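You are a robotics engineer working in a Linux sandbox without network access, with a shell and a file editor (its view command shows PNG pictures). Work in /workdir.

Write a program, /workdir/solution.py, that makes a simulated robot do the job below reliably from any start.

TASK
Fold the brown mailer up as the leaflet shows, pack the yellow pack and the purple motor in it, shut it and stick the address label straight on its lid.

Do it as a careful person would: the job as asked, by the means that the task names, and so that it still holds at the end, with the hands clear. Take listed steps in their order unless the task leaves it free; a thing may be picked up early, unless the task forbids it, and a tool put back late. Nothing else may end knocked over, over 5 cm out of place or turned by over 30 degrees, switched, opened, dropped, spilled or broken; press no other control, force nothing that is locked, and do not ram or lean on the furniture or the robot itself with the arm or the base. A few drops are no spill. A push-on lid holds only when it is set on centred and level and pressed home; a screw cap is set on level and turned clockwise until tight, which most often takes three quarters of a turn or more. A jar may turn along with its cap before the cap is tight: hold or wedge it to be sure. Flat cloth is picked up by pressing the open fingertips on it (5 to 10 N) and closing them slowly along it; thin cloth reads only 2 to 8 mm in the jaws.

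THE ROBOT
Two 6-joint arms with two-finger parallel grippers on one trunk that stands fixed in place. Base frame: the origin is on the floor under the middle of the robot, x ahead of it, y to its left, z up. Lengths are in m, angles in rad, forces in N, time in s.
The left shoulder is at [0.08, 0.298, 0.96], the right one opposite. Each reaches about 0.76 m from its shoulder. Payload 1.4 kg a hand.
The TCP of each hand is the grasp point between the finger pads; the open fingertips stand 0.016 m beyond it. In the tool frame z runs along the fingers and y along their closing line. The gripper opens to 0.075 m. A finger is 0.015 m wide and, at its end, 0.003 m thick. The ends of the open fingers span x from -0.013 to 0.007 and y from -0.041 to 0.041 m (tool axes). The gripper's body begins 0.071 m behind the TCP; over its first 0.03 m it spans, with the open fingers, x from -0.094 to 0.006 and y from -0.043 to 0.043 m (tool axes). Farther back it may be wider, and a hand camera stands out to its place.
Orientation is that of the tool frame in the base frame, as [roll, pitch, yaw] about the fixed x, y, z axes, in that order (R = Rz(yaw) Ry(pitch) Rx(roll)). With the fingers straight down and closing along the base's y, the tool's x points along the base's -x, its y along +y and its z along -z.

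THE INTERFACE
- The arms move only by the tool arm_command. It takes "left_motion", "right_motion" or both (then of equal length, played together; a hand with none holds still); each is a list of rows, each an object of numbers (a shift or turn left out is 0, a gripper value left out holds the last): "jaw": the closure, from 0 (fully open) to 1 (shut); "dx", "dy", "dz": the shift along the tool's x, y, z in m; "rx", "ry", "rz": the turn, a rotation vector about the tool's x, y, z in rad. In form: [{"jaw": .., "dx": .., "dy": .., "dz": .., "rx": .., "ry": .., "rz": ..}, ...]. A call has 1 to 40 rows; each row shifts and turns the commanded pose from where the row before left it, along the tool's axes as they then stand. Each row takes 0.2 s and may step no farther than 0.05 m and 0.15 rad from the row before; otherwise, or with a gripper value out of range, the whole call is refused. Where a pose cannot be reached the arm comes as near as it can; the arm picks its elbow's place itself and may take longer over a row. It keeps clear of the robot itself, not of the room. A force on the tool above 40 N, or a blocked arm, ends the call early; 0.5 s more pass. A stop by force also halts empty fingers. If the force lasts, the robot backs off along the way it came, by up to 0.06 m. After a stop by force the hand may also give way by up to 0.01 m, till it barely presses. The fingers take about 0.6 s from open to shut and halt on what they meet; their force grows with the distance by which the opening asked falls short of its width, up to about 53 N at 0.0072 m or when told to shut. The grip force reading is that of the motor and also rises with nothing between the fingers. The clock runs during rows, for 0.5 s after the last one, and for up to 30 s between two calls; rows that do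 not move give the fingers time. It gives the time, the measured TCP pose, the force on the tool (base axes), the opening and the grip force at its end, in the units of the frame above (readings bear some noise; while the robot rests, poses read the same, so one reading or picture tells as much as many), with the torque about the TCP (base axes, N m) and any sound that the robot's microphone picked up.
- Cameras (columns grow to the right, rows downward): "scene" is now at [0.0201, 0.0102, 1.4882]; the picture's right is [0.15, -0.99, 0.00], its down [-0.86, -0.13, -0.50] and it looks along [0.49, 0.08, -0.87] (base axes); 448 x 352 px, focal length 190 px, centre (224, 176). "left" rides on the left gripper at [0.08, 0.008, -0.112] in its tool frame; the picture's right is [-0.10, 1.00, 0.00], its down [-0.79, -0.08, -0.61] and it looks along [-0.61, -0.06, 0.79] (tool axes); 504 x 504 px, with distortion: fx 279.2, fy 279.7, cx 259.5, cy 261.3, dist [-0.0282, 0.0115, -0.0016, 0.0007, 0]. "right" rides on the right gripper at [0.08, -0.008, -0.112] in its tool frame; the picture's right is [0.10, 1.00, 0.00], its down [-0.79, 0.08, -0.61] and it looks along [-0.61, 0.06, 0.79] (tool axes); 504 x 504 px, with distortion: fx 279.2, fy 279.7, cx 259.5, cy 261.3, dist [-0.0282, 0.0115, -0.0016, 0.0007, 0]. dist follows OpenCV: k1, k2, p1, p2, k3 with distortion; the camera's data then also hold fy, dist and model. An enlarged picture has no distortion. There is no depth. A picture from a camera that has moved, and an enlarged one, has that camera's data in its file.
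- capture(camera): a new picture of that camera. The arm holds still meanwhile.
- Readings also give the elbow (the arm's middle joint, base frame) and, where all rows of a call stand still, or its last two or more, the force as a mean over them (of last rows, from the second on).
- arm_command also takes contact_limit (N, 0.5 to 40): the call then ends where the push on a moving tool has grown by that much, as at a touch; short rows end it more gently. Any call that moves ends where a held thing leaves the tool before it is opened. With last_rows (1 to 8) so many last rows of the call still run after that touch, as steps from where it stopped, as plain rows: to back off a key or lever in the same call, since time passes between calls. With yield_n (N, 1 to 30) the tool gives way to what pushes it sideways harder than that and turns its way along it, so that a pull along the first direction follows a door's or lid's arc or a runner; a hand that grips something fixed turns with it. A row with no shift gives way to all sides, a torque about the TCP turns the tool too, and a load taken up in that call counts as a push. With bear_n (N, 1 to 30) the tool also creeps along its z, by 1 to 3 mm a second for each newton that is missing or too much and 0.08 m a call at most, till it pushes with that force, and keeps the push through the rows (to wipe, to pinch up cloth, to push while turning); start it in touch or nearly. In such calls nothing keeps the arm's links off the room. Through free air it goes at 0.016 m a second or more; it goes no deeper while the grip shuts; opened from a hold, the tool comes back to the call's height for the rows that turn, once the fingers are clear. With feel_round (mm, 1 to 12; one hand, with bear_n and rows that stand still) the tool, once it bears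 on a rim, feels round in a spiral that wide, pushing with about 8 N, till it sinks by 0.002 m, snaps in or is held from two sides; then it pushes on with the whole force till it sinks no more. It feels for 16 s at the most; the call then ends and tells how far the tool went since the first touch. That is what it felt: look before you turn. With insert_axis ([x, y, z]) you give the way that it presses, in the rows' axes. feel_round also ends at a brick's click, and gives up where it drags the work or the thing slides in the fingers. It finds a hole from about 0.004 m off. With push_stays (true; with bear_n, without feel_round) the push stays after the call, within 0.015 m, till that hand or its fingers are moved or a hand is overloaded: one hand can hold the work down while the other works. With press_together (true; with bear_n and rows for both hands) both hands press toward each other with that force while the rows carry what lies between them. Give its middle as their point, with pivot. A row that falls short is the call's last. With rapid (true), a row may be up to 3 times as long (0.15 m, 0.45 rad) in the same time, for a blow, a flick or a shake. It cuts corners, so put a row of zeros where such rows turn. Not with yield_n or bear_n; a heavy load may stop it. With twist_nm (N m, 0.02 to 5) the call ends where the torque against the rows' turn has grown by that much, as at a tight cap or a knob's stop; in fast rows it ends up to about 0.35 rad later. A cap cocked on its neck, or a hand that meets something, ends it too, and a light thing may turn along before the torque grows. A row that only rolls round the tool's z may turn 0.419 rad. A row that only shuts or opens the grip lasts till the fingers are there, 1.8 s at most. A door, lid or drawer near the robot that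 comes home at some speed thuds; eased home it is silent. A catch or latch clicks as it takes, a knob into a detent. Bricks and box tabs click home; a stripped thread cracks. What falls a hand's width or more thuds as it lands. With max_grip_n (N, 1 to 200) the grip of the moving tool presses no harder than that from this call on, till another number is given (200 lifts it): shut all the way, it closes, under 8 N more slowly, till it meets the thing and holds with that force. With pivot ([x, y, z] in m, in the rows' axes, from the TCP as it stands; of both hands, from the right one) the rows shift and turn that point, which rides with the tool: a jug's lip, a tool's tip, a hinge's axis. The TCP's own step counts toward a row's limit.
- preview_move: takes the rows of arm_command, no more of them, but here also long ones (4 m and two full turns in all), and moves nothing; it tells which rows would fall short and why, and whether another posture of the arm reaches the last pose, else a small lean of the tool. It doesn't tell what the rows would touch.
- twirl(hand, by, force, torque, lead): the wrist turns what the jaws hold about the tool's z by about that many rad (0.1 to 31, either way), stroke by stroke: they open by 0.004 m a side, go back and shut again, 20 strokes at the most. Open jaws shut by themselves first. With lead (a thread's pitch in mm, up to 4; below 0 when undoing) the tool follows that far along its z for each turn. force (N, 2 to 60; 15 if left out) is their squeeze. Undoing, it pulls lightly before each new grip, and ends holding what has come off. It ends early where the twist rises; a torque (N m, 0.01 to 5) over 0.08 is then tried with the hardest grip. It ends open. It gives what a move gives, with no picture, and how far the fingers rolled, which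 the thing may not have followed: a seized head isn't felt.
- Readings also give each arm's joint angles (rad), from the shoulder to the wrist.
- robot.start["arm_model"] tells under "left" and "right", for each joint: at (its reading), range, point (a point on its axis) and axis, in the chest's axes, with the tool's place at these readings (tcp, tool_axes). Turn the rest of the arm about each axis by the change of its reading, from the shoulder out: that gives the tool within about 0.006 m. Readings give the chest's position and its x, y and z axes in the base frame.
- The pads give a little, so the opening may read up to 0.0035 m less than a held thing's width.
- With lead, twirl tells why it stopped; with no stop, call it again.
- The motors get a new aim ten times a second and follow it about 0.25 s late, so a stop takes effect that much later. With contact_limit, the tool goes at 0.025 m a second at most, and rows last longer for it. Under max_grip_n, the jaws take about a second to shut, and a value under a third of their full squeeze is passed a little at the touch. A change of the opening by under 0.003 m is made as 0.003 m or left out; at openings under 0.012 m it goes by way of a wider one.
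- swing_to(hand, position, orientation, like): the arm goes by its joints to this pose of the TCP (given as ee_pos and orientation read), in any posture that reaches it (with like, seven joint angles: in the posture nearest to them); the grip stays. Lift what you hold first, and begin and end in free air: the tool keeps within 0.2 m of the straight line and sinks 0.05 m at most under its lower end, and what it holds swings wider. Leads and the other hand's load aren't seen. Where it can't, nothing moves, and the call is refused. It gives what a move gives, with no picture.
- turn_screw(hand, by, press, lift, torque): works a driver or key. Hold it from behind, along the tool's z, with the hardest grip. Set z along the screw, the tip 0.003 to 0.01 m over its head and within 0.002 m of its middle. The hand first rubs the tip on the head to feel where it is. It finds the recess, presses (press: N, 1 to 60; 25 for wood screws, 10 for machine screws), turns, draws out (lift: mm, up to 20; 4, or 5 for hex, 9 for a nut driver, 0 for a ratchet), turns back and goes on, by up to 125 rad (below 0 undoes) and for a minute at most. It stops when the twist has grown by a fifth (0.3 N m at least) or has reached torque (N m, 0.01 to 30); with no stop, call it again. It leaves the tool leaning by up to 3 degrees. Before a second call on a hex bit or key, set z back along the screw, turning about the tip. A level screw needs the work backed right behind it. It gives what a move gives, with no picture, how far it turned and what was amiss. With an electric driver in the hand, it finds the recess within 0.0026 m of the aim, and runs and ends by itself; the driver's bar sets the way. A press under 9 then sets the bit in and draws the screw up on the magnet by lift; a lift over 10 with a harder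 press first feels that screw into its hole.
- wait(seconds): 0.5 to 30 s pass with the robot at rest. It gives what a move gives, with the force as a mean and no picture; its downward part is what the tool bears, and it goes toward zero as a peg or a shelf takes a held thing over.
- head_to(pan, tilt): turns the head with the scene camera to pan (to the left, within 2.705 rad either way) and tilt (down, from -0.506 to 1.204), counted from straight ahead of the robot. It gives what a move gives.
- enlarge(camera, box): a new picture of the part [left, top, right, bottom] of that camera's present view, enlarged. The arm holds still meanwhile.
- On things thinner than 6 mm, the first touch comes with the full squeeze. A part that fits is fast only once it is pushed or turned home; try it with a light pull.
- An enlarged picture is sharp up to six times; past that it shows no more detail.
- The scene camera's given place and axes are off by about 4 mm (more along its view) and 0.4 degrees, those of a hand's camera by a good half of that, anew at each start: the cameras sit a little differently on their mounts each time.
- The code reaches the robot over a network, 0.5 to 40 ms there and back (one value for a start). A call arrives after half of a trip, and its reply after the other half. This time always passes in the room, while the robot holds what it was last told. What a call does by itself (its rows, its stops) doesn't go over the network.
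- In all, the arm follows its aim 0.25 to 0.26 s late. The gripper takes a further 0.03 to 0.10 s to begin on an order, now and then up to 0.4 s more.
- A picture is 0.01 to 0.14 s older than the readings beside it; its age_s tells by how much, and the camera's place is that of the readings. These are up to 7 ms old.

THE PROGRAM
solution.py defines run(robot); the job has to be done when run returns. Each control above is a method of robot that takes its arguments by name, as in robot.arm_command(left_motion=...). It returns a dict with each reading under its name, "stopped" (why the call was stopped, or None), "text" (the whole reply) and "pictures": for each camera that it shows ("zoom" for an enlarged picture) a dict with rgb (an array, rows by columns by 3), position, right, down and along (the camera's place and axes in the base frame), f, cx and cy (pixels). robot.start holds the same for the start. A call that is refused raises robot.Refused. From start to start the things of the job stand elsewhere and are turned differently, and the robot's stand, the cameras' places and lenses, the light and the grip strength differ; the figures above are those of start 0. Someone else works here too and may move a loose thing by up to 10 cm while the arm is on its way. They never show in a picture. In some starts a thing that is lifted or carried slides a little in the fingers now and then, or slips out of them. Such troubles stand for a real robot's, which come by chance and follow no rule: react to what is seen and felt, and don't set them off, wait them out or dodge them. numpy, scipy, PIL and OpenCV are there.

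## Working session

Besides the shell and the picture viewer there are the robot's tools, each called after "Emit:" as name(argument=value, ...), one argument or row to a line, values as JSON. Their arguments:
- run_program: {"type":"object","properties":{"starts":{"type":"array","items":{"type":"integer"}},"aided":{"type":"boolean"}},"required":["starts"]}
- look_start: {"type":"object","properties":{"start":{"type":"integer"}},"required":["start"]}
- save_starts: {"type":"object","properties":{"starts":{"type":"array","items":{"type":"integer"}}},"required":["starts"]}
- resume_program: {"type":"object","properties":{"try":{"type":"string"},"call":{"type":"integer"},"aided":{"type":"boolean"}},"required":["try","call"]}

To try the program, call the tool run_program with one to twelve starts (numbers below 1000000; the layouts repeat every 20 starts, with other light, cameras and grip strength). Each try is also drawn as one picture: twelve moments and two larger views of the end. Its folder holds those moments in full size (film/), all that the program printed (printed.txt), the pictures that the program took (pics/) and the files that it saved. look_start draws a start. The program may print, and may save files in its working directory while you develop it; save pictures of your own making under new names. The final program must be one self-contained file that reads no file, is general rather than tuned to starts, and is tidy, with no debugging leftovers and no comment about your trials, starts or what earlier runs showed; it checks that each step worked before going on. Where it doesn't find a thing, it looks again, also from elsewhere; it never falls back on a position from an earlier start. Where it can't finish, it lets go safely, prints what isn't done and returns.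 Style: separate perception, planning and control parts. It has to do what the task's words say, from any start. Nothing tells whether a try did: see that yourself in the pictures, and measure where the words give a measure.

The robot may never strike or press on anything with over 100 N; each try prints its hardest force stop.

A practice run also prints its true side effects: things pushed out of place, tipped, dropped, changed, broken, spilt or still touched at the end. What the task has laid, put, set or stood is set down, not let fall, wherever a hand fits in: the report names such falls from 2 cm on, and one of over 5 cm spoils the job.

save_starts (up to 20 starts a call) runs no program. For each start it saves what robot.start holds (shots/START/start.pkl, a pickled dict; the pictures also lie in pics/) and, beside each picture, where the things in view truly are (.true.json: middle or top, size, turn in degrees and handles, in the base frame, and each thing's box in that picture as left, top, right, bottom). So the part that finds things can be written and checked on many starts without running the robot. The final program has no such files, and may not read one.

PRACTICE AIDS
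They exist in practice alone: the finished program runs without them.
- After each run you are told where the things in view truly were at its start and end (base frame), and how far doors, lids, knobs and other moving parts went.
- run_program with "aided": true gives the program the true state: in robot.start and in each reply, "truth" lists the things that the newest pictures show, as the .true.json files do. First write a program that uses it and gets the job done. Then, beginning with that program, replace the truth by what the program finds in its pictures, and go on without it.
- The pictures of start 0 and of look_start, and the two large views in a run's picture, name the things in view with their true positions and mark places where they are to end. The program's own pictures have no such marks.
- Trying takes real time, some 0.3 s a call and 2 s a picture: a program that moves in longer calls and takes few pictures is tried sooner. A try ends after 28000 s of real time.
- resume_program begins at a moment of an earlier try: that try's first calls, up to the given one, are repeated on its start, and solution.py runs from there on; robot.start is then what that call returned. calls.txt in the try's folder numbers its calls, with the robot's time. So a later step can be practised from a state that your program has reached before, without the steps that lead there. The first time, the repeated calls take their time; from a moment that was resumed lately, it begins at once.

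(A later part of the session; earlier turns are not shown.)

```bash
cd /workdir && sed -n 1,290p src/h_job.py
```

```text
# ======================================================================================
# The job, step by step
# ======================================================================================
class Job:
    def plan(self, what, script_of, ranges_of, dislike=None, hands=HANDS):
        """The script for a piece of work, with the working hand and the values that leave the most room."""
        found = {hand: choose(self.arms, lambda **values: script_of(hand, **values), ranges_of(hand), dislike, self.attempt)
                 for hand in hands}
        hand = min(found, key=lambda hand: found[hand][2])
        values, self.room, self.cost = found[hand]
        self.best = hand, values
        if self.room < -0.002:
            raise Trouble("no room to " + what)
        return script_of(hand, **values)

    def perform(self, script):
        self.hands.travel(script.stages[0].ways, self.scene)
        legs = []
        stages = [stage for stage in script.stages[1:] if stage.step]
        for stage in stages:
            if stage.load:
                self.hands.travel({script.hand: stage.ways[script.hand]}, stage.scene, stage.load)
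            legs.append((stage.ways, stage.step))
            if stage.pause is not None or stage is stages[-1]:
                self.hands.follow(legs, **({"max_grip_n": stage.grip} if stage.grip else {}))
                legs, self.scene = [], stage.scene
                if stage.pause:
                    self.hands.wait(stage.pause)
                self.note(script.stages.index(stage))
                if stage.check:
                    stage.check()

    def home_bearing(self, hand):
        """The direction from the mailer to an arm's foot, in the mailer's frame."""
        u, v, _ = apply(inv(self.scene.box), self.arms[hand].base)
        return np.degrees(np.arctan2(v, u))

    def stance(self, hand, prefix="", tilt=(0, 48)):
        """Ranges of heading, tilt and roll that suit an arm."""
        home = self.home_bearing(hand)
        return {prefix + "heading": (home + 50, home + 310), prefix + "tilt": tilt, prefix + "roll": (home - 125, home + 125)}

    def pin(self, hand, tilt=(-35, 48)):
        """Ranges of heading and tilt for the hand that holds the card down while this one works."""
        home = self.home_bearing(other_than(hand))
        return {"hold_heading": (home + 55, home + 305), "hold_tilt": tilt}

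    def resting(self, hand):
        y = np.clip(self.scene.box[1, 3] + self.arms[hand].side * 0.33, -0.48, 0.52)
        return Way(pose([0.3, y, self.scene.floor + 0.19], DOWN), 0.02)

    def clear_view(self):
        away = [hand for hand in HANDS if np.linalg.norm(self.hands.pose(hand)[:3, 3] - self.resting(hand).T[:3, 3]) > 0.04]
        if away:
            self.hands.travel({hand: self.resting(hand) for hand in away}, self.scene)

    def caught(self, hand, direction):
        """A check that a finger has not run on in the direction in which it pushes."""
        def check():
            if self.hands.miss(hand) @ direction > 0.014:
                raise Trouble("the edge slipped off the finger")
        return check

    def arrived(self, hand, within, otherwise):
        def check():
            if np.linalg.norm(self.hands.miss(hand)) > within:
                raise Trouble(otherwise)
        return check

    def gripped(self, hand, what):
        def check():
            if self.hands.opening(hand) < 0.0012:
                raise Trouble(f"the jaws missed the {what}")
        return check

    # ---- front and back wall ---------------------------------------------------------
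    def raise_front(self, scooped=36, top=82):
        """Pins the back wall, scoops the front edge up and takes it in the jaws; then bends the back crease and the
        front one far enough for a finger to get under the walls."""
        scene = self.scene.laid_flat()
        box, forward, start = scene.box, scene.box[:3, 1], max(scene.angles["back"], 0)
        tipped = lambda angle, **angles: scene.but(box @ turn_about(BACK_CREASE, -X * rad(angle)), back=angle, **angles)
        low, rest = 10, 38

        def script_of(hand, scoop_u, scoop_flip, u, flip, slant, skew, hold_u, hold_v, hold_heading, hold_tilt):
            def scoop(angle, load=1.0):
                return scooping(box, BACK_CREASE + vec(scoop_u, 0, 0), -Y, 0.168, angle, aim(90, 6, 90 + 90 * np.sign(scoop_flip)),
                                0.024, load * 5.5, load * min(angle / 8, 1.4))

            def fold(tip, angle, force=(0, 0, 0)):
                then = tipped(tip, front=angle)
                return pinching(then.panel("front"), place, 90 + skew, flip).pushing(then.box[:3, :3] @ force), None, then

            place = vec(u, -0.094, 0)
            grip = pinching(tipped(low).box @ turn_about(place, vec(-rad(slant), 0, 0)), place, 90 + skew, flip, 0.05)
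            hold = straddling(box, hold_u, hold_v + 0.032 * abs(cos(hold_heading)), hold_heading, hold_tilt)
            before = scoop(0, 0).moved(-0.009 * forward)
            s = Script(hand, tipped(start), ["front", "front_earL", "front_earR"])
            s.via(before.moved(0.025 * Z), hold.moved(0.025 * Z))
            s.via(before.moved(0.002 * Z), hold.moved(0.003 * Z), step=0.012)
            s.via(before.pushing(-3 * Z), hold.pushing(-16 * Z), pause=0)
            s.via(scoop(0, 0).pushing(forward - 5 * Z), step=0.004)
            s.via(scoop(0).pushing(5.5 * forward - 6 * Z), hold.pushing(-16 * Z - 2 * forward), pause=0)
            s.add(scoop(0))
            for angle in (1, 4, 10, 20):
                s.via(scoop(angle), step=0.009)
            s.add(scoop(scooped), None, tipped(scooped), step=0.009, pause=0, check=self.caught(hand, forward))
            s.via(scoop(22, 0.5), hold.pushing(-16 * Z), step=0.03)
            s.via(scoop(low, 0.1), None, tipped(low), step=0.03)
            s.via(scoop(low, 0).moved(-0.008 * forward))
            s.add(grip.backed(0.03), step=0.03)
            s.add(grip, pause=0)
            s.via(fold(14, 42)[0].opened(0.018), step=0.01)
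            s.add(*fold(14, 42), pause=0.5)
            s.via(*fold(35, 28, 2.4 * Z), step=0.03)
            s.via(*fold(55, 20, 2.4 * Z), step=0.03)
            s.add(*fold(top, 16, 2.4 * Z), step=0.03, pause=6)
            s.via(*fold(55, 22), step=0.03)
            s.via(None, hold)
            s.via(None, hold.backed(0.04), step=0.03)
            s.add(None, hold.moved(0.1 * Z + 0.12 * self.arms[other_than(hand)].side * Y), step=0.035, pause=0)
            s.via(*fold(40, 35), step=0.03)
            s.via(*fold(20, 50), step=0.03)
            for angle in (70, 92):
                then = scene.but(back=rest, front=angle)
                s.add(pinching(then.panel("front"), place, 90 + skew, flip).pushing(-3 * Z), None, then, step=0.03)
            s.stages[-1].pause = 2
            done = pinching(scene.but(front=70).panel("front"), place, 90 + skew, flip)
            s.via(done)
            s.via(done.opened(0.05))
            s.via(done.opened(0.05).backed(0.05), None, scene.but(back=rest, front=48), step=0.03)
            return s

        self.perform(self.plan("raise the front wall", script_of, lambda hand: dict(
            scoop_u=(-0.07, 0.07), scoop_flip=(-1, 1), u=(-0.062, 0.062), flip=(-1, 1), slant=(25, 48), skew=(-45, 45),
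            hold_u=(-0.06, 0.06), hold_v=(0.078, 0.108), **self.pin(hand)),
            lambda scoop_u, u, hold_u, skew, **_: 0.05 * abs(scoop_u - hold_u) + 0.01 * (abs(u) < 0.028)
            + 0.01 * (abs(scoop_u) < 0.022) + 3e-5 * abs(skew)))

    def press_flat(self, script, work, hold, force):
        """Stages that set the holding fingers on the card, which may stand tipped, and press it down."""
        ends = apply(hold.T, [(0, y * hold.opening / 2, TIP[2]) for y in (-1, 1)])
        rise = apply(self.scene.box @ inv(script.scene.box), ends) - ends
        rise = np.where(rise[..., 0, 2:] > rise[..., 1, 2:], rise[..., 0, :], rise[..., 1, :])
        script.add(work, hold.moved(rise + 0.03 * Z), self.scene)
        script.via(None, hold.moved(rise + 0.004 * Z), step=0.015)
        script.via(None, hold.moved(0.002 * Z), step=0.012)
        script.via(None, hold.pushing(-force * Z), self.scene.laid_flat(), pause=0)

    def sweep(self, script, name, at, angles, away, dwell, or_else=lambda angle: ()):
        """Stages in which shut fingers bend a crease through these angles, hold it there and let it spring back."""
        scene, start, top = script.scene, angles[0], angles[-1]
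        end = SET_SHARE * top
        script.add(at(start))
        for k, angle in enumerate(angles[1:], 1):
            script.add(at(angle, np.clip((angle - start) / 30, 0, 1)), None, scene.but(**{name: angle}),
                       pause=dwell if angle == top else None)
            for angles_then in or_else(angle):
                script.or_else(**angles_then)
        for angle in np.linspace(top, end - 8, 5)[1:]:
            script.via(at(angle), step=0.03)
        script.add(at(end - 8).backed(away), None, scene.but(**{name: end}), step=0.03)

    def crease_front(self, top=144):
        """Bends the front wall right over, so that it springs back to upright."""
        scene = self.scene.laid_flat()
        angles = np.linspace(scene.angles["front"] - 4, top, 7)

        def script_of(hand, u, heading, tilt, roll, follow, hold_u, hold_v, hold_heading, hold_tilt):
            def at(angle, load=0.0):
                R = scene.box[:3, :3] @ rot(-X * rad(follow * (angle - top))[..., None]) @ aim(heading, tilt, roll)
                return sweeping(scene.but(front=angle).panel("front"), FRONT_AND_EARS, -side * u, -0.103, R,
                                load * np.interp(angle, [125, top], [3.8, 11]))
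            side, s = self.arms[hand].side, Script(hand, scene, ["front"])
            hold = straddling(scene.box, side * hold_u, hold_v - 0.022 * abs(cos(hold_heading)), hold_heading, hold_tilt, 0.04)
            self.press_flat(s, at(angles[0]).backed(0.04), hold, 20)
            self.sweep(s, "front", at, angles, 0.04, 12)
            s.via(None, hold)
            s.via(None, hold.moved(0.05 * Z))
            return s

        self.perform(self.plan("fold the front wall", script_of, lambda hand: dict(
            u=(0.022, 0.065), follow=(0, 0.4), hold_u=(-0.02, 0.07), hold_v=(0.03, 0.043), **self.stance(hand, tilt=(10, 55)),
            **self.pin(hand)),
            lambda u, hold_u, heading, tilt, **_: 0.15 * (u + hold_u) + 3e-4 * np.maximum(30 - tilt * sin(heading), 0)))

    def crease_back(self, top=147):
        """Bends the back wall right over, by the lid and at last by its own rim, so that it springs back to upright."""
        scene = self.scene.laid_flat()
        angles = np.r_[np.linspace(scene.angles["back"] - 4, 95, 4), 110, 122, 133]

        def script_of(hand, first_u, last_u, first_v, last_v, follow, heading, tilt, roll, hold_u, hold_heading, hold_tilt, **last):
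            def at(angle, load=0.0, slid=0.0):
                stance = between((heading, tilt, roll), last.values(), slid)
                R = scene.box[:3, :3] @ rot(X * rad((1 - slid) * follow * (angle - top))[..., None]) @ aim(*stance)
                u, v = between((first_u, first_v), (last_u, last_v), np.interp(angle, [angles[0], 100], [0, 1]))
                v = v + slid * (0.106 - v)
                return sweeping(scene.but(back=angle).panel("lid"), LID_AND_WINGS, -side * u, v, R, load * 0.24 / (v - 0.0515))
            side, s = self.arms[hand].side, Script(hand, scene, ["lid", "back", "wingL", "wingR"])
            hold = straddling(scene.box, side * hold_u, 0, hold_heading, hold_tilt, 0.072)
            self.press_flat(s, at(angles[0]).backed(0.07), hold, 22)
            s.add(at(angles[0]))
            for angle in angles[1:]:
                s.add(at(angle, np.clip((angle - angles[0]) / 30, 0, 1)), None, scene.but(back=angle))
            for slid in (0.5, 1):
                w = at(131, 0.9, slid)
                s.add(w.pushing(w.force - 0.45 * np.linalg.norm(w.force, axis=-1)[..., None] * s.scene.panel("back")[:3, 1]))
            s.add(at(top, 0, 1).pushing(scene.box[:3, :3] @ [0, -4.5, -13.5]), None, scene.but(back=top), pause=14)
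            s.via(at(133, 1, 1), step=0.03)
            s.via(at(133, 1, 0.5), step=0.03)
            for angle in np.linspace(133, 72, 5):
                s.via(at(angle, 0.5 * (angle > 100)), step=0.03)
            s.add(at(72).backed(0.07), None, scene.but(back=80), step=0.03)
            s.via(None, hold)
            s.via(None, hold.moved(0.05 * Z))
            return s

        self.perform(self.plan("fold the back wall", script_of, lambda hand: dict(
            first_u=(0.05, 0.095), last_u=(0, 0.062), first_v=(0.165, 0.19), last_v=(0.16, 0.2), follow=(0, 0.5), hold_u=(0.14, 0.195),
            **self.stance(hand, tilt=(30, 70)), **self.pin(hand, (-48, 48)), **self.stance(hand, "last_", (0, 50))),
            lambda first_u, last_u, last_v, hold_u, heading, roll, last_heading, last_roll, **_:
            0.15 * first_u + 0.02 * (last_u + hold_u) / (last_v - 0.05) + 2e-5 * (abs(heading - last_heading) + abs(roll - last_roll))))

    # ---- ears and side walls ---------------------------------------------------------
    def hold_front(self, script, work, hold_u, hold_skew, hold_flip, upright=88):
        """Stages that take the front wall in the jaws, set it upright and press it on the board; gives the last ones."""
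        scene = script.scene
        place = vec(self.arms[script.hand].side * hold_u, -0.094, 0)
        grip, hold = (pinching(scene.but(front=angle).panel("front"), place, 90 + hold_skew, hold_flip)
                      for angle in (scene.angles["front"], upright))
        script.touched = {**script.touched, other_than(script.hand): ["front"]}
        script.add(work, grip.opened(0.03).backed(0.045))
        script.add(None, grip.opened(0.03), pause=0)
        script.via(None, grip, pause=0.5, check=self.gripped(other_than(script.hand), "front wall"))
        script.via(None, hold.pushing(-12 * Z), scene.but(front=upright), pause=0)
        return hold, grip, grip.opened(0.03), grip.opened(0.03).backed(0.05)

    HOLD_FRONT = dict(hold_u=(0.028, 0.055), hold_skew=(-50, 50), hold_flip=(-1, 1))

    def fold_ear(self, wall, tag, top=156):
        """Pushes an ear in until it nearly lies on its wall, so that it springs back to square."""
        scene, name = self.scene.laid_flat(), wall + "_ear" + tag
        side, end = 1 if tag == "R" else -1, 1 if wall == "back" else -1
        angles = np.linspace(scene.angles[name] - 10, top, 8)
        leant = scene.angles["back"]
        parts = [part * (side, end) for part in (rectangle(0.105, 0.127, 0.0545, 0.08 if wall == "back" else 0.099),
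                                                 rectangle(0.06, 0.095, 0.0515, 0.1165), rectangle(0.08, 0.127, 0.092, 0.105))]

        def script_of(hand, v, heading, tilt, roll, last_heading, last_tilt, last_roll, turn_at, **hold):
            def at(angle, load=0.0):
                stance = between((heading, tilt, roll), (last_heading, last_tilt, last_roll), np.clip(0.5 + (angle - turn_at) / 130, 0, 1))
                then = scene.but(front=88, back=np.interp(angle, [80, 130], [leant + 6, 66]), **{name: angle})
                return sweeping(then.panel(name), OUTLINES[name], side * 0.115, end * v, scene.box[:3, :3] @ aim(*stance), load * 2.3,
                                parts[:2 + (wall == "back")])
            s = Script(hand, scene, [name])
            release = self.hold_front(s, at(angles[0]).backed(0.06), **hold)
            self.sweep(s, name, at, angles, 0.07, 2, lambda angle: [{"back": leant + 12 if angle < 110 else 60}][:wall == "back"])
            for w in release:
                s.via(None, w)
            return s

        self.perform(self.plan("fold the " + name, script_of, lambda hand: dict(
            **self.HOLD_FRONT, **self.stance(hand, tilt=(0, 58)), **self.stance(hand, "last_"), turn_at=(50, 100), v=(0.064, 0.074)),
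            lambda v, heading, roll, last_heading, last_roll, tilt, last_tilt, **_:
            0.05 * v + 1e-5 * (abs(heading - last_heading) + abs(roll - last_roll) + tilt + last_tilt), [HANDS[side > 0]]))

    def set_back_wall(self, goal):
        """The back crease has some friction: a push on a wing, from behind or from the front, sets the wall's lean."""
        scene = self.scene.laid_flat()
        face = np.sign(goal - scene.angles["back"])
        start = scene.angles["back"] - 9 * face

        def script_of(hand, u, heading, tilt, roll, **hold):
            def at(angle, push=0.0):
                frame = scene.but(back=angle).panel(wing) @ np.diag([face, 1, face, 1])
                return sweeping(frame, OUTLINES[wing] * (face, 1), face * side * u, 0.172, scene.box[:3, :3] @ aim(heading, tilt, roll), push)
            side = -self.arms[hand].side
            wing = "wing" + "LR"[int(side > 0)]
            s = Script(hand, scene, [wing])
            release = self.hold_front(s, at(start).backed(0.05), **hold)
            s.add(at(start))
            s.add(at(goal, 0.5), None, s.scene.but(back=goal), step=0.008, pause=1)
            s.add(at(goal - 13 * face), step=0.006)
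            s.add(at(goal - 13 * face).backed(0.05))
            for w in release:
                s.via(None, w)
            return s
```

```bash
cd /workdir && sed -n 290,543p src/h_job.py
```

```text
        self.perform(self.plan("set the back wall's lean", script_of, lambda hand: dict(
            **self.HOLD_FRONT, u=(0.1, 0.115), **self.stance(hand, tilt=(20, 70))), lambda u, **_: 0.1 * u))

    def roll_side(self, tag):
        """Tips the mailer to get a finger under a side flap, stands the flap against the ears and rolls it over them:
        one finger bends the inner wall down while the other backs the outer wall, until the tab clicks home."""
        scene, side = self.scene.laid_flat(), 1 if tag == "R" else -1
        box, inward = scene.box, -side * scene.box[:3, 0]
        names = [part + tag for part in ("outer", "top", "inner")]
        rest, kink = scene.angles[names[0]], scene.angles[names[1]] + scene.angles[names[2]]
        first = max(rest, 24)
        flat = rest + kink / 2 < first
        tipping = box @ pose(0.016 * Z) @ turn_about(-side * 0.083 * X, -side * Y * rad(8)) @ inv(box)

        def script_of(hand, v, lean, first_lean, first_across, across, **hold):
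            def bent(outer, over):
                return s.scene.but(box, **dict(zip(names, (outer, min(0.7 * over, 90), max(0.3 * over, over - 90)))))

            def pushed(outer, over, load=1.0):
                tilt, leant = between((first_across, first_lean), (across, lean), np.interp(outer + over - kink, [62, 102], [0, 1]))
                shut = sweeping(bent(outer, over).panel(names[2]), OUTLINES[names[2]], side * 0.199, v,
                                box[:3, :3] @ leaning(-side * tilt, leant), load * np.interp(over, [kink, kink + 50], [1.2, 2.8]))
                return with_one_finger(shut, np.interp(outer + over - kink, [36, 67], [0.012, 0.07]), inward)

            def straddled(over, gap, tilt, lever):
                tip = apply(panel_pose(names[2], bent(90, over).angles), vec(side * (0.155 + lever), 0, -CARD / 2))
                opening = (0.0845 + gap - side * tip[0]) / cos(tilt)
                R = leaning(-side * tilt, lean)
                return way(box, vec(tip[0], v, tip[2]), R, opening, pad(R, opening, side * X), -(2 + sin(over)) * Z)

            s = Script(hand, scene, names + ["front_ear" + tag, "back_ear" + tag])
            under = pushed(first - 0.1 * kink, kink - 5 - 0.1 * kink, 0)
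            outside = under.moved(-0.04 * inward)
            release = self.hold_front(s, outside.moved(0.02 * Z), **hold)
            held = release[0]
            if flat:
                s.via(None, held)
                s.add(outside, Way(tipping @ held.T), s.scene.but(tipping @ box))
                s.add(under)
                s.add(pushed(first, kink + 10), held.pushing(-2 * Z), bent(first, kink + 10), step=0.008, pause=0)
            else:
                s.add(under)
            s.via(None, held.pushing(-12 * Z), pause=0)
            for outer in np.linspace(first, 91, 5)[1:]:
                s.add(pushed(outer, kink + 12), None, bent(outer, kink + 12))
            for over in (45, 70, 88):
                if over > kink + 12:
                    s.add(pushed(90, over), None, bent(90, over), step=0.012)
            for over, gap, tilt, lever in ((112, 0.004, 18, 0.036), (130, 0.004, 10, 0.041), (150, 0.003, 3, 0.046)):
                s.add(straddled(over, gap, tilt, lever), None, bent(90, over), step=0.008)
            s.stages[-1].pause, s.stages[-1].check = 0, self.arrived(hand, 0.02, "the fingers did not get round the side wall")
            s.via(straddled(160, 0.002, 0, 0.049), pause=0)
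            s.via(straddled(168, 0.001, -2, 0.052), pause=0)
            home = straddled(180, 0.001, -3, 0.055)
            s.via(home.opened(0.014), pause=0)
            s.add(home.opened(0.009), None, bent(90, 180), step=0.004, pause=0.5)
            s.via(home.opened(0.014).pushing(-5 * inward - 3 * Z), pause=0)
            s.via(home.opened(0.014).moved(-0.004 * Z).pushing(-5 * inward - 4 * Z), pause=0.5)
            s.via(home.opened(0.026).pushing(0 * Z), pause=0)
            s.add(home.opened(0.026).backed(0.095))
            for w in release:
                s.via(None, w)
            return s

        self.perform(self.plan("roll the side wall", script_of, lambda hand: dict(
            v=(-0.025, 0.005), lean=(0, 45), first_lean=(0, 35), first_across=(45, 58), across=(25, 40), **self.HOLD_FRONT),
            lambda v, lean, **_: 0.1 * abs(v) + 1e-4 * lean, [HANDS[side > 0]]))

    def seat_side(self, tag):
        """Presses on the top of a rolled side wall, which sends its tab right home."""
        scene, side = self.scene.laid_flat(), 1 if tag == "R" else -1

        def script_of(hand, v, tilt, flip):
            R = aim(90, tilt, 90 + 90 * np.sign(flip))
            on = way(scene.box, vec(side * 0.079, v, 0.068), R)
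            s = Script(hand, scene, [part + tag for part in ("outer", "top", "inner", "front_ear", "back_ear")])
            s.add(on.moved(0.03 * Z), self.resting(other_than(hand)))
            s.add(on.moved(0.003 * Z), step=0.012, pause=0)
            s.via(on.pushing(-15 * Z), pause=0.5)
            s.via(on)
            s.via(on.moved(0.04 * Z))
            return s

        self.perform(self.plan("seat the side wall", script_of, lambda hand: dict(v=(-0.02, 0.0), tilt=(0, 25), flip=(-1, 1)),
                               lambda v, tilt, **_: 0.1 * abs(v) + 1e-4 * tilt, [HANDS[side > 0]]))

    def latched(self, tag):
        return sum(self.scene.angles[part + tag] for part in ("outer", "top", "inner")) > 255

    # ---- moving the mailer -----------------------------------------------------------
    def carry(self, goal):
        """Takes the mailer by its front wall to a pose on the board."""
        scene = self.scene
        path = lambda share, lift: scene.but(shifted(blend(scene.box, goal, share), lift * Z))
        lift = next((lift for lift in (0.025, 0.06) if min(path(share, lift - 0.02).gap() for share in np.linspace(0, 1, 9)) > 0.012), 0.115)
        droop = 0 if self.latched("L") or self.latched("R") else 10

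        def script_of(hand, u, skew, flip):
            def holding(then, front):
                return pinching(then.but(front=front).panel("front"), vec(u, -0.094, 0), 90 + skew, flip)
            front = scene.angles["front"]
            grip, end = holding(scene, front), holding(path(1, 0), front)
            s = Script(hand, scene, ["front"])
            s.add(grip.opened(0.03).backed(0.045), self.resting(other_than(hand)))
            s.add(grip.opened(0.03), pause=0)
            s.via(grip, pause=0.5)
            for share in np.linspace(0, 1, 4):
                s.add(holding(path(share, lift), front - droop), None, path(share, lift), step=0.025)
            s.add(end, None, path(1, 0), pause=0)
            s.via(end.opened(0.03))
            s.add(end.opened(0.03).backed(0.05))
            return s

        self.perform(self.plan("move the mailer", script_of, lambda hand: dict(u=(-0.06, 0.06), skew=(-50, 50), flip=(-1, 1)),
                               lambda u, skew, **_: 0.01 * (abs(u) < 0.028) + 0.02 * abs(u) + 2e-5 * abs(skew)))

    # ---- the goods -------------------------------------------------------------------
    def move_item(self, name, goal, turns, inside):
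        """Takes the pack or the motor and sets it down at a pose, turned by an angle out of a range."""
        scene, item = self.scene, ITEMS[name]
        start = scene.blocks[name][0]

        def script_of(hand, quarter, tilt, lean, turn, about):
            every = 2 if inside else item["every"]
            quarter = np.floor(quarter / every) * every
            width = np.max(item["widths"][np.int32(quarter) % 2])

            def holding(frame, lean, spare):
                R = rot(vec(0, 0, quarter * np.pi / 2)) @ rot(vec(0, rad(tilt), 0)) @ rot(vec(rad(lean), 0, 0)) @ aim(0, 0, 0)
                w = way(frame, item["grip"], R, min(width + spare, FULL_OPENING), TIP - 0.005 * Z)
                w.room = 0.012 + hand_room(apply(inv(w.T) @ frame, item["spared"]), width, False).min(-1)
                return w

            end = goal @ pose(R=rot(vec(0, 0, rad(turn + item["alike"] * (about > 0)))))
            grip, held, put = holding(start, lean, 0.028), holding(start, 0 * lean, 0), holding(end, 0 * lean, 0.006)
            s = Script(hand, scene.placed(name, None))
            s.add(grip.backed(0.05), self.resting(other_than(hand)))
            s.add(grip, step=0.012, pause=0)
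            s.via(grip.opened(0), pause=0.5, grip=item["squeeze"], check=self.gripped(hand, name))
            s.add(held.opened(0).moved(0.02 * Z), step=0.008, pause=0)
            s.via(put.opened(0).moved((0.085 if inside else 0.02) * Z), load=(inv(held.T) @ start, SIZES[name]), pause=0)
            s.via(put.opened(0).moved(0.005 * Z), step=0.012)
            s.via(put.opened(0).pushing(-1.5 * Z), step=0.004, pause=0)
            s.add(put, pause=0, grip=200)
            if inside and name == "pack":
                tips, u, v = apply(put.T, TIP), scene.box[:3, 0], scene.box[:3, 1]
                put = Way(turn_about(tips, -v * rad(15)) @ put.T, width + 0.01).moved(0.022 * u + 0.002 * Z)
                s.add(put, step=0.006)
            s.add(put.moved(0.08 * Z), step=0.015)
            s.via(scene=scene.placed(name, goal @ pose(0.018 * (inside and name == "pack") * -Y)))
            return s

        self.perform(self.plan("move the " + name, script_of, lambda hand: dict(
            quarter=(0, 3.99), tilt=(-58, 58), lean=(-22, 22), turn=turns, about=(-1, 1)),
            lambda lean, tilt, turn, **_: 5e-4 * abs(lean) + 3e-5 * abs(tilt) + 3e-5 * abs(turn), ["left"]))

    def pack(self, name):
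        u, v, yaw = ITEMS[name]["seat"]
        self.move_item(name, self.scene.box @ pose([u, v, (CARD + SIZES[name][2]) / 2], rot(Z * rad(yaw))), ITEMS[name]["turns"], True)

    # ---- the lid ---------------------------------------------------------------------
    def fold_tuck(self, top=92):
        """Takes the tuck flap in the jaws and turns it over about its crease, bearing down on the upright lid."""
        scene = self.scene
        start = scene.angles["tuck"]

        def script_of(hand, u, slant, flip, reach):
            def at(angle, load=0.0):
                then = scene.but(tuck=angle)
                w = pinching(then.panel("tuck"), vec(side * u, 0.216 + reach, 0), -90 - side * slant, flip)
                hinge = apply(inv(w.T) @ then.panel("tuck"), np.array([0, 0.21, 0]))
                return Way(w.T, 0, hinge, -load * then.panel("lid")[:3, 1]), None, then
            side, s = -self.arms[hand].side, Script(hand, scene, ["tuck"])
            grip = at(start)[0].opened(0.03)
            s.add(grip.backed(0.04), self.resting(other_than(hand)))
            s.add(grip, pause=0)
            s.via(grip.opened(0), pause=0.5, check=self.gripped(hand, "tuck flap"))
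            for angle in np.linspace(start, top, 6):
                s.add(*at(angle, 4))
            s.stages[-1].pause = 8
            s.via(*at(SET_SHARE * top, 1))
            done = at(SET_SHARE * top)[0].opened(0.03)
            s.via(done)
            s.add(done.backed(0.05))
            return s

        self.perform(self.plan("fold the tuck flap", script_of, lambda hand: dict(
            u=(0, 0.04), slant=(0, 60), flip=(-1, 1), reach=(0.025, 0.038))))

    def fold_wing(self, tag, top=166):
        """Pushes a wing over until it lies on the lid, so that it springs back to a little past square."""
        scene, name, side = self.scene, "wing" + tag, 1 if tag == "R" else -1
        angles = np.linspace(scene.angles[name] - 10, top, 8)
        parts = [part * (side, 1) for part in (rectangle(0.102, 0.128, 0.135, 0.175), rectangle(0.05, 0.092, 0.1165, 0.216))]

        def script_of(hand, v, heading, tilt, roll, last_heading, last_tilt, last_roll, turn_at, **hold):
            def at(angle, load=0.0):
                stance = between((heading, tilt, roll), (last_heading, last_tilt, last_roll), np.clip(0.5 + (angle - turn_at) / 130, 0, 1))
                then = scene.but(lid=scene.angles["lid"] + 8 * load * cos(angle), **{name: angle})
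                return sweeping(then.panel(name), OUTLINES[name], side * 0.113, v, scene.box[:3, :3] @ aim(*stance), load * 3, parts)
            s = Script(hand, scene, [name])
            release = self.hold_front(s, at(angles[0]).backed(0.06), **hold, upright=scene.angles["front"])
            self.sweep(s, name, at, angles, 0.07, 8)
            for w in release:
                s.via(None, w)
            return s

        self.perform(self.plan("fold the " + name, script_of, lambda hand: dict(
            **self.HOLD_FRONT, **self.stance(hand, tilt=(0, 70)), **self.stance(hand, "last_", (0, 75)), turn_at=(50, 110), v=(0.15, 0.165)),
            lambda v, heading, roll, last_heading, last_roll, tilt, last_tilt, **_:
            0.1 * (v - 0.15) + 1e-5 * (abs(heading - last_heading) + abs(roll - last_roll) + tilt + last_tilt), [HANDS[side > 0]]))

    def shut_lid(self, bent=114):
        """Sets the open jaws astride the tuck's crease: one finger keeps the tuck bent while the other brings the lid
        down, until the tuck is inside the front wall."""
        scene = self.scene
        start, rest = scene.angles["lid"], scene.angles["tuck"]

        def script_of(hand, u, across, flip, first_lean, last_lean):
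            def tool(lid):
                lean = between([first_lean], [last_lean], np.interp(lid, [0, 62], [0, 1]))[0]
                return rot(vec(rad(lean), 0, 0)) @ aim(0, across, 90 + 90 * np.sign(flip)), lean

            def astride(lid, tuck, load=1.0):
                (R, lean), then = tool(lid), scene.but(lid=lid, tuck=tuck)
                on_tuck, under = panel_pose("tuck", then.angles), panel_pose("lid", then.angles)
                tip = apply(on_tuck, vec(0, 0.256, -CARD / 2))
                reach = (apply(inv(under), tip)[2] + CARD / 2) / -dot(vec(0, cos(lean), sin(lean)), under[:3, 2])
                opening = np.clip(np.mean(reach), 0.03, FULL_OPENING) if tuck > 95 else 0.06
                point = pad(R, opening, Y) + vec(TIP_HALF_WIDTH * np.sign(-R[..., 2, 0]), 0, 0) * np.minimum(abs(across) / 8, 1)[..., None]
                return way(scene.box, tip + vec(u, 0, 0), R, opening, point, -load * 4 * Z), None, then

            def pressing(lid, v, force):
                (R, _), then = tool(lid), scene.but(lid=lid, tuck=100)
                point = pad(R, FULL_OPENING, -Y) + vec(TIP_HALF_WIDTH * np.sign(-R[..., 2, 0]), 0, 0) * np.minimum(abs(across) / 8, 1)[..., None]
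                return way(scene.box, apply(panel_pose("lid", then.angles), vec(u, v, -CARD / 2)), R, FULL_OPENING, point, -force * Z), None, then

            s = Script(hand, scene, ["tuck", "lid", "wingL", "wingR", "front"])
            s.add(astride(start, rest - 10, 0)[0].moved(0.03 * Z), self.resting(other_than(hand)))
            s.add(*astride(start, rest, 0), step=0.01)
            s.add(*astride(start + 8, 100), step=0.01)
            for lid in (20, 32, 44, 54, 63):
                s.add(*astride(lid, bent), step=0.008)
            s.add(*pressing(68, 0.17, 3), step=0.008)
            s.add(*pressing(80, 0.185, 4), step=0.008)
            s.add(*pressing(90, 0.195, 10), step=0.008, pause=2)
            s.via(pressing(90, 0.195, 0)[0])
            s.via(pressing(90, 0.195, 0)[0].moved(0.07 * Z), None, scene.but(lid=90, tuck=90))
            return s

        self.perform(self.plan("shut the lid", script_of, lambda hand: dict(
            u=(-0.025, 0.025), across=(-35, 35), flip=(-1, 1), first_lean=(-15, 15), last_lean=(12, 18)),
            lambda u, across, first_lean, **_: 0.1 * abs(u) + 1e-4 * abs(across) + 1e-4 * first_lean + 0.002))
```

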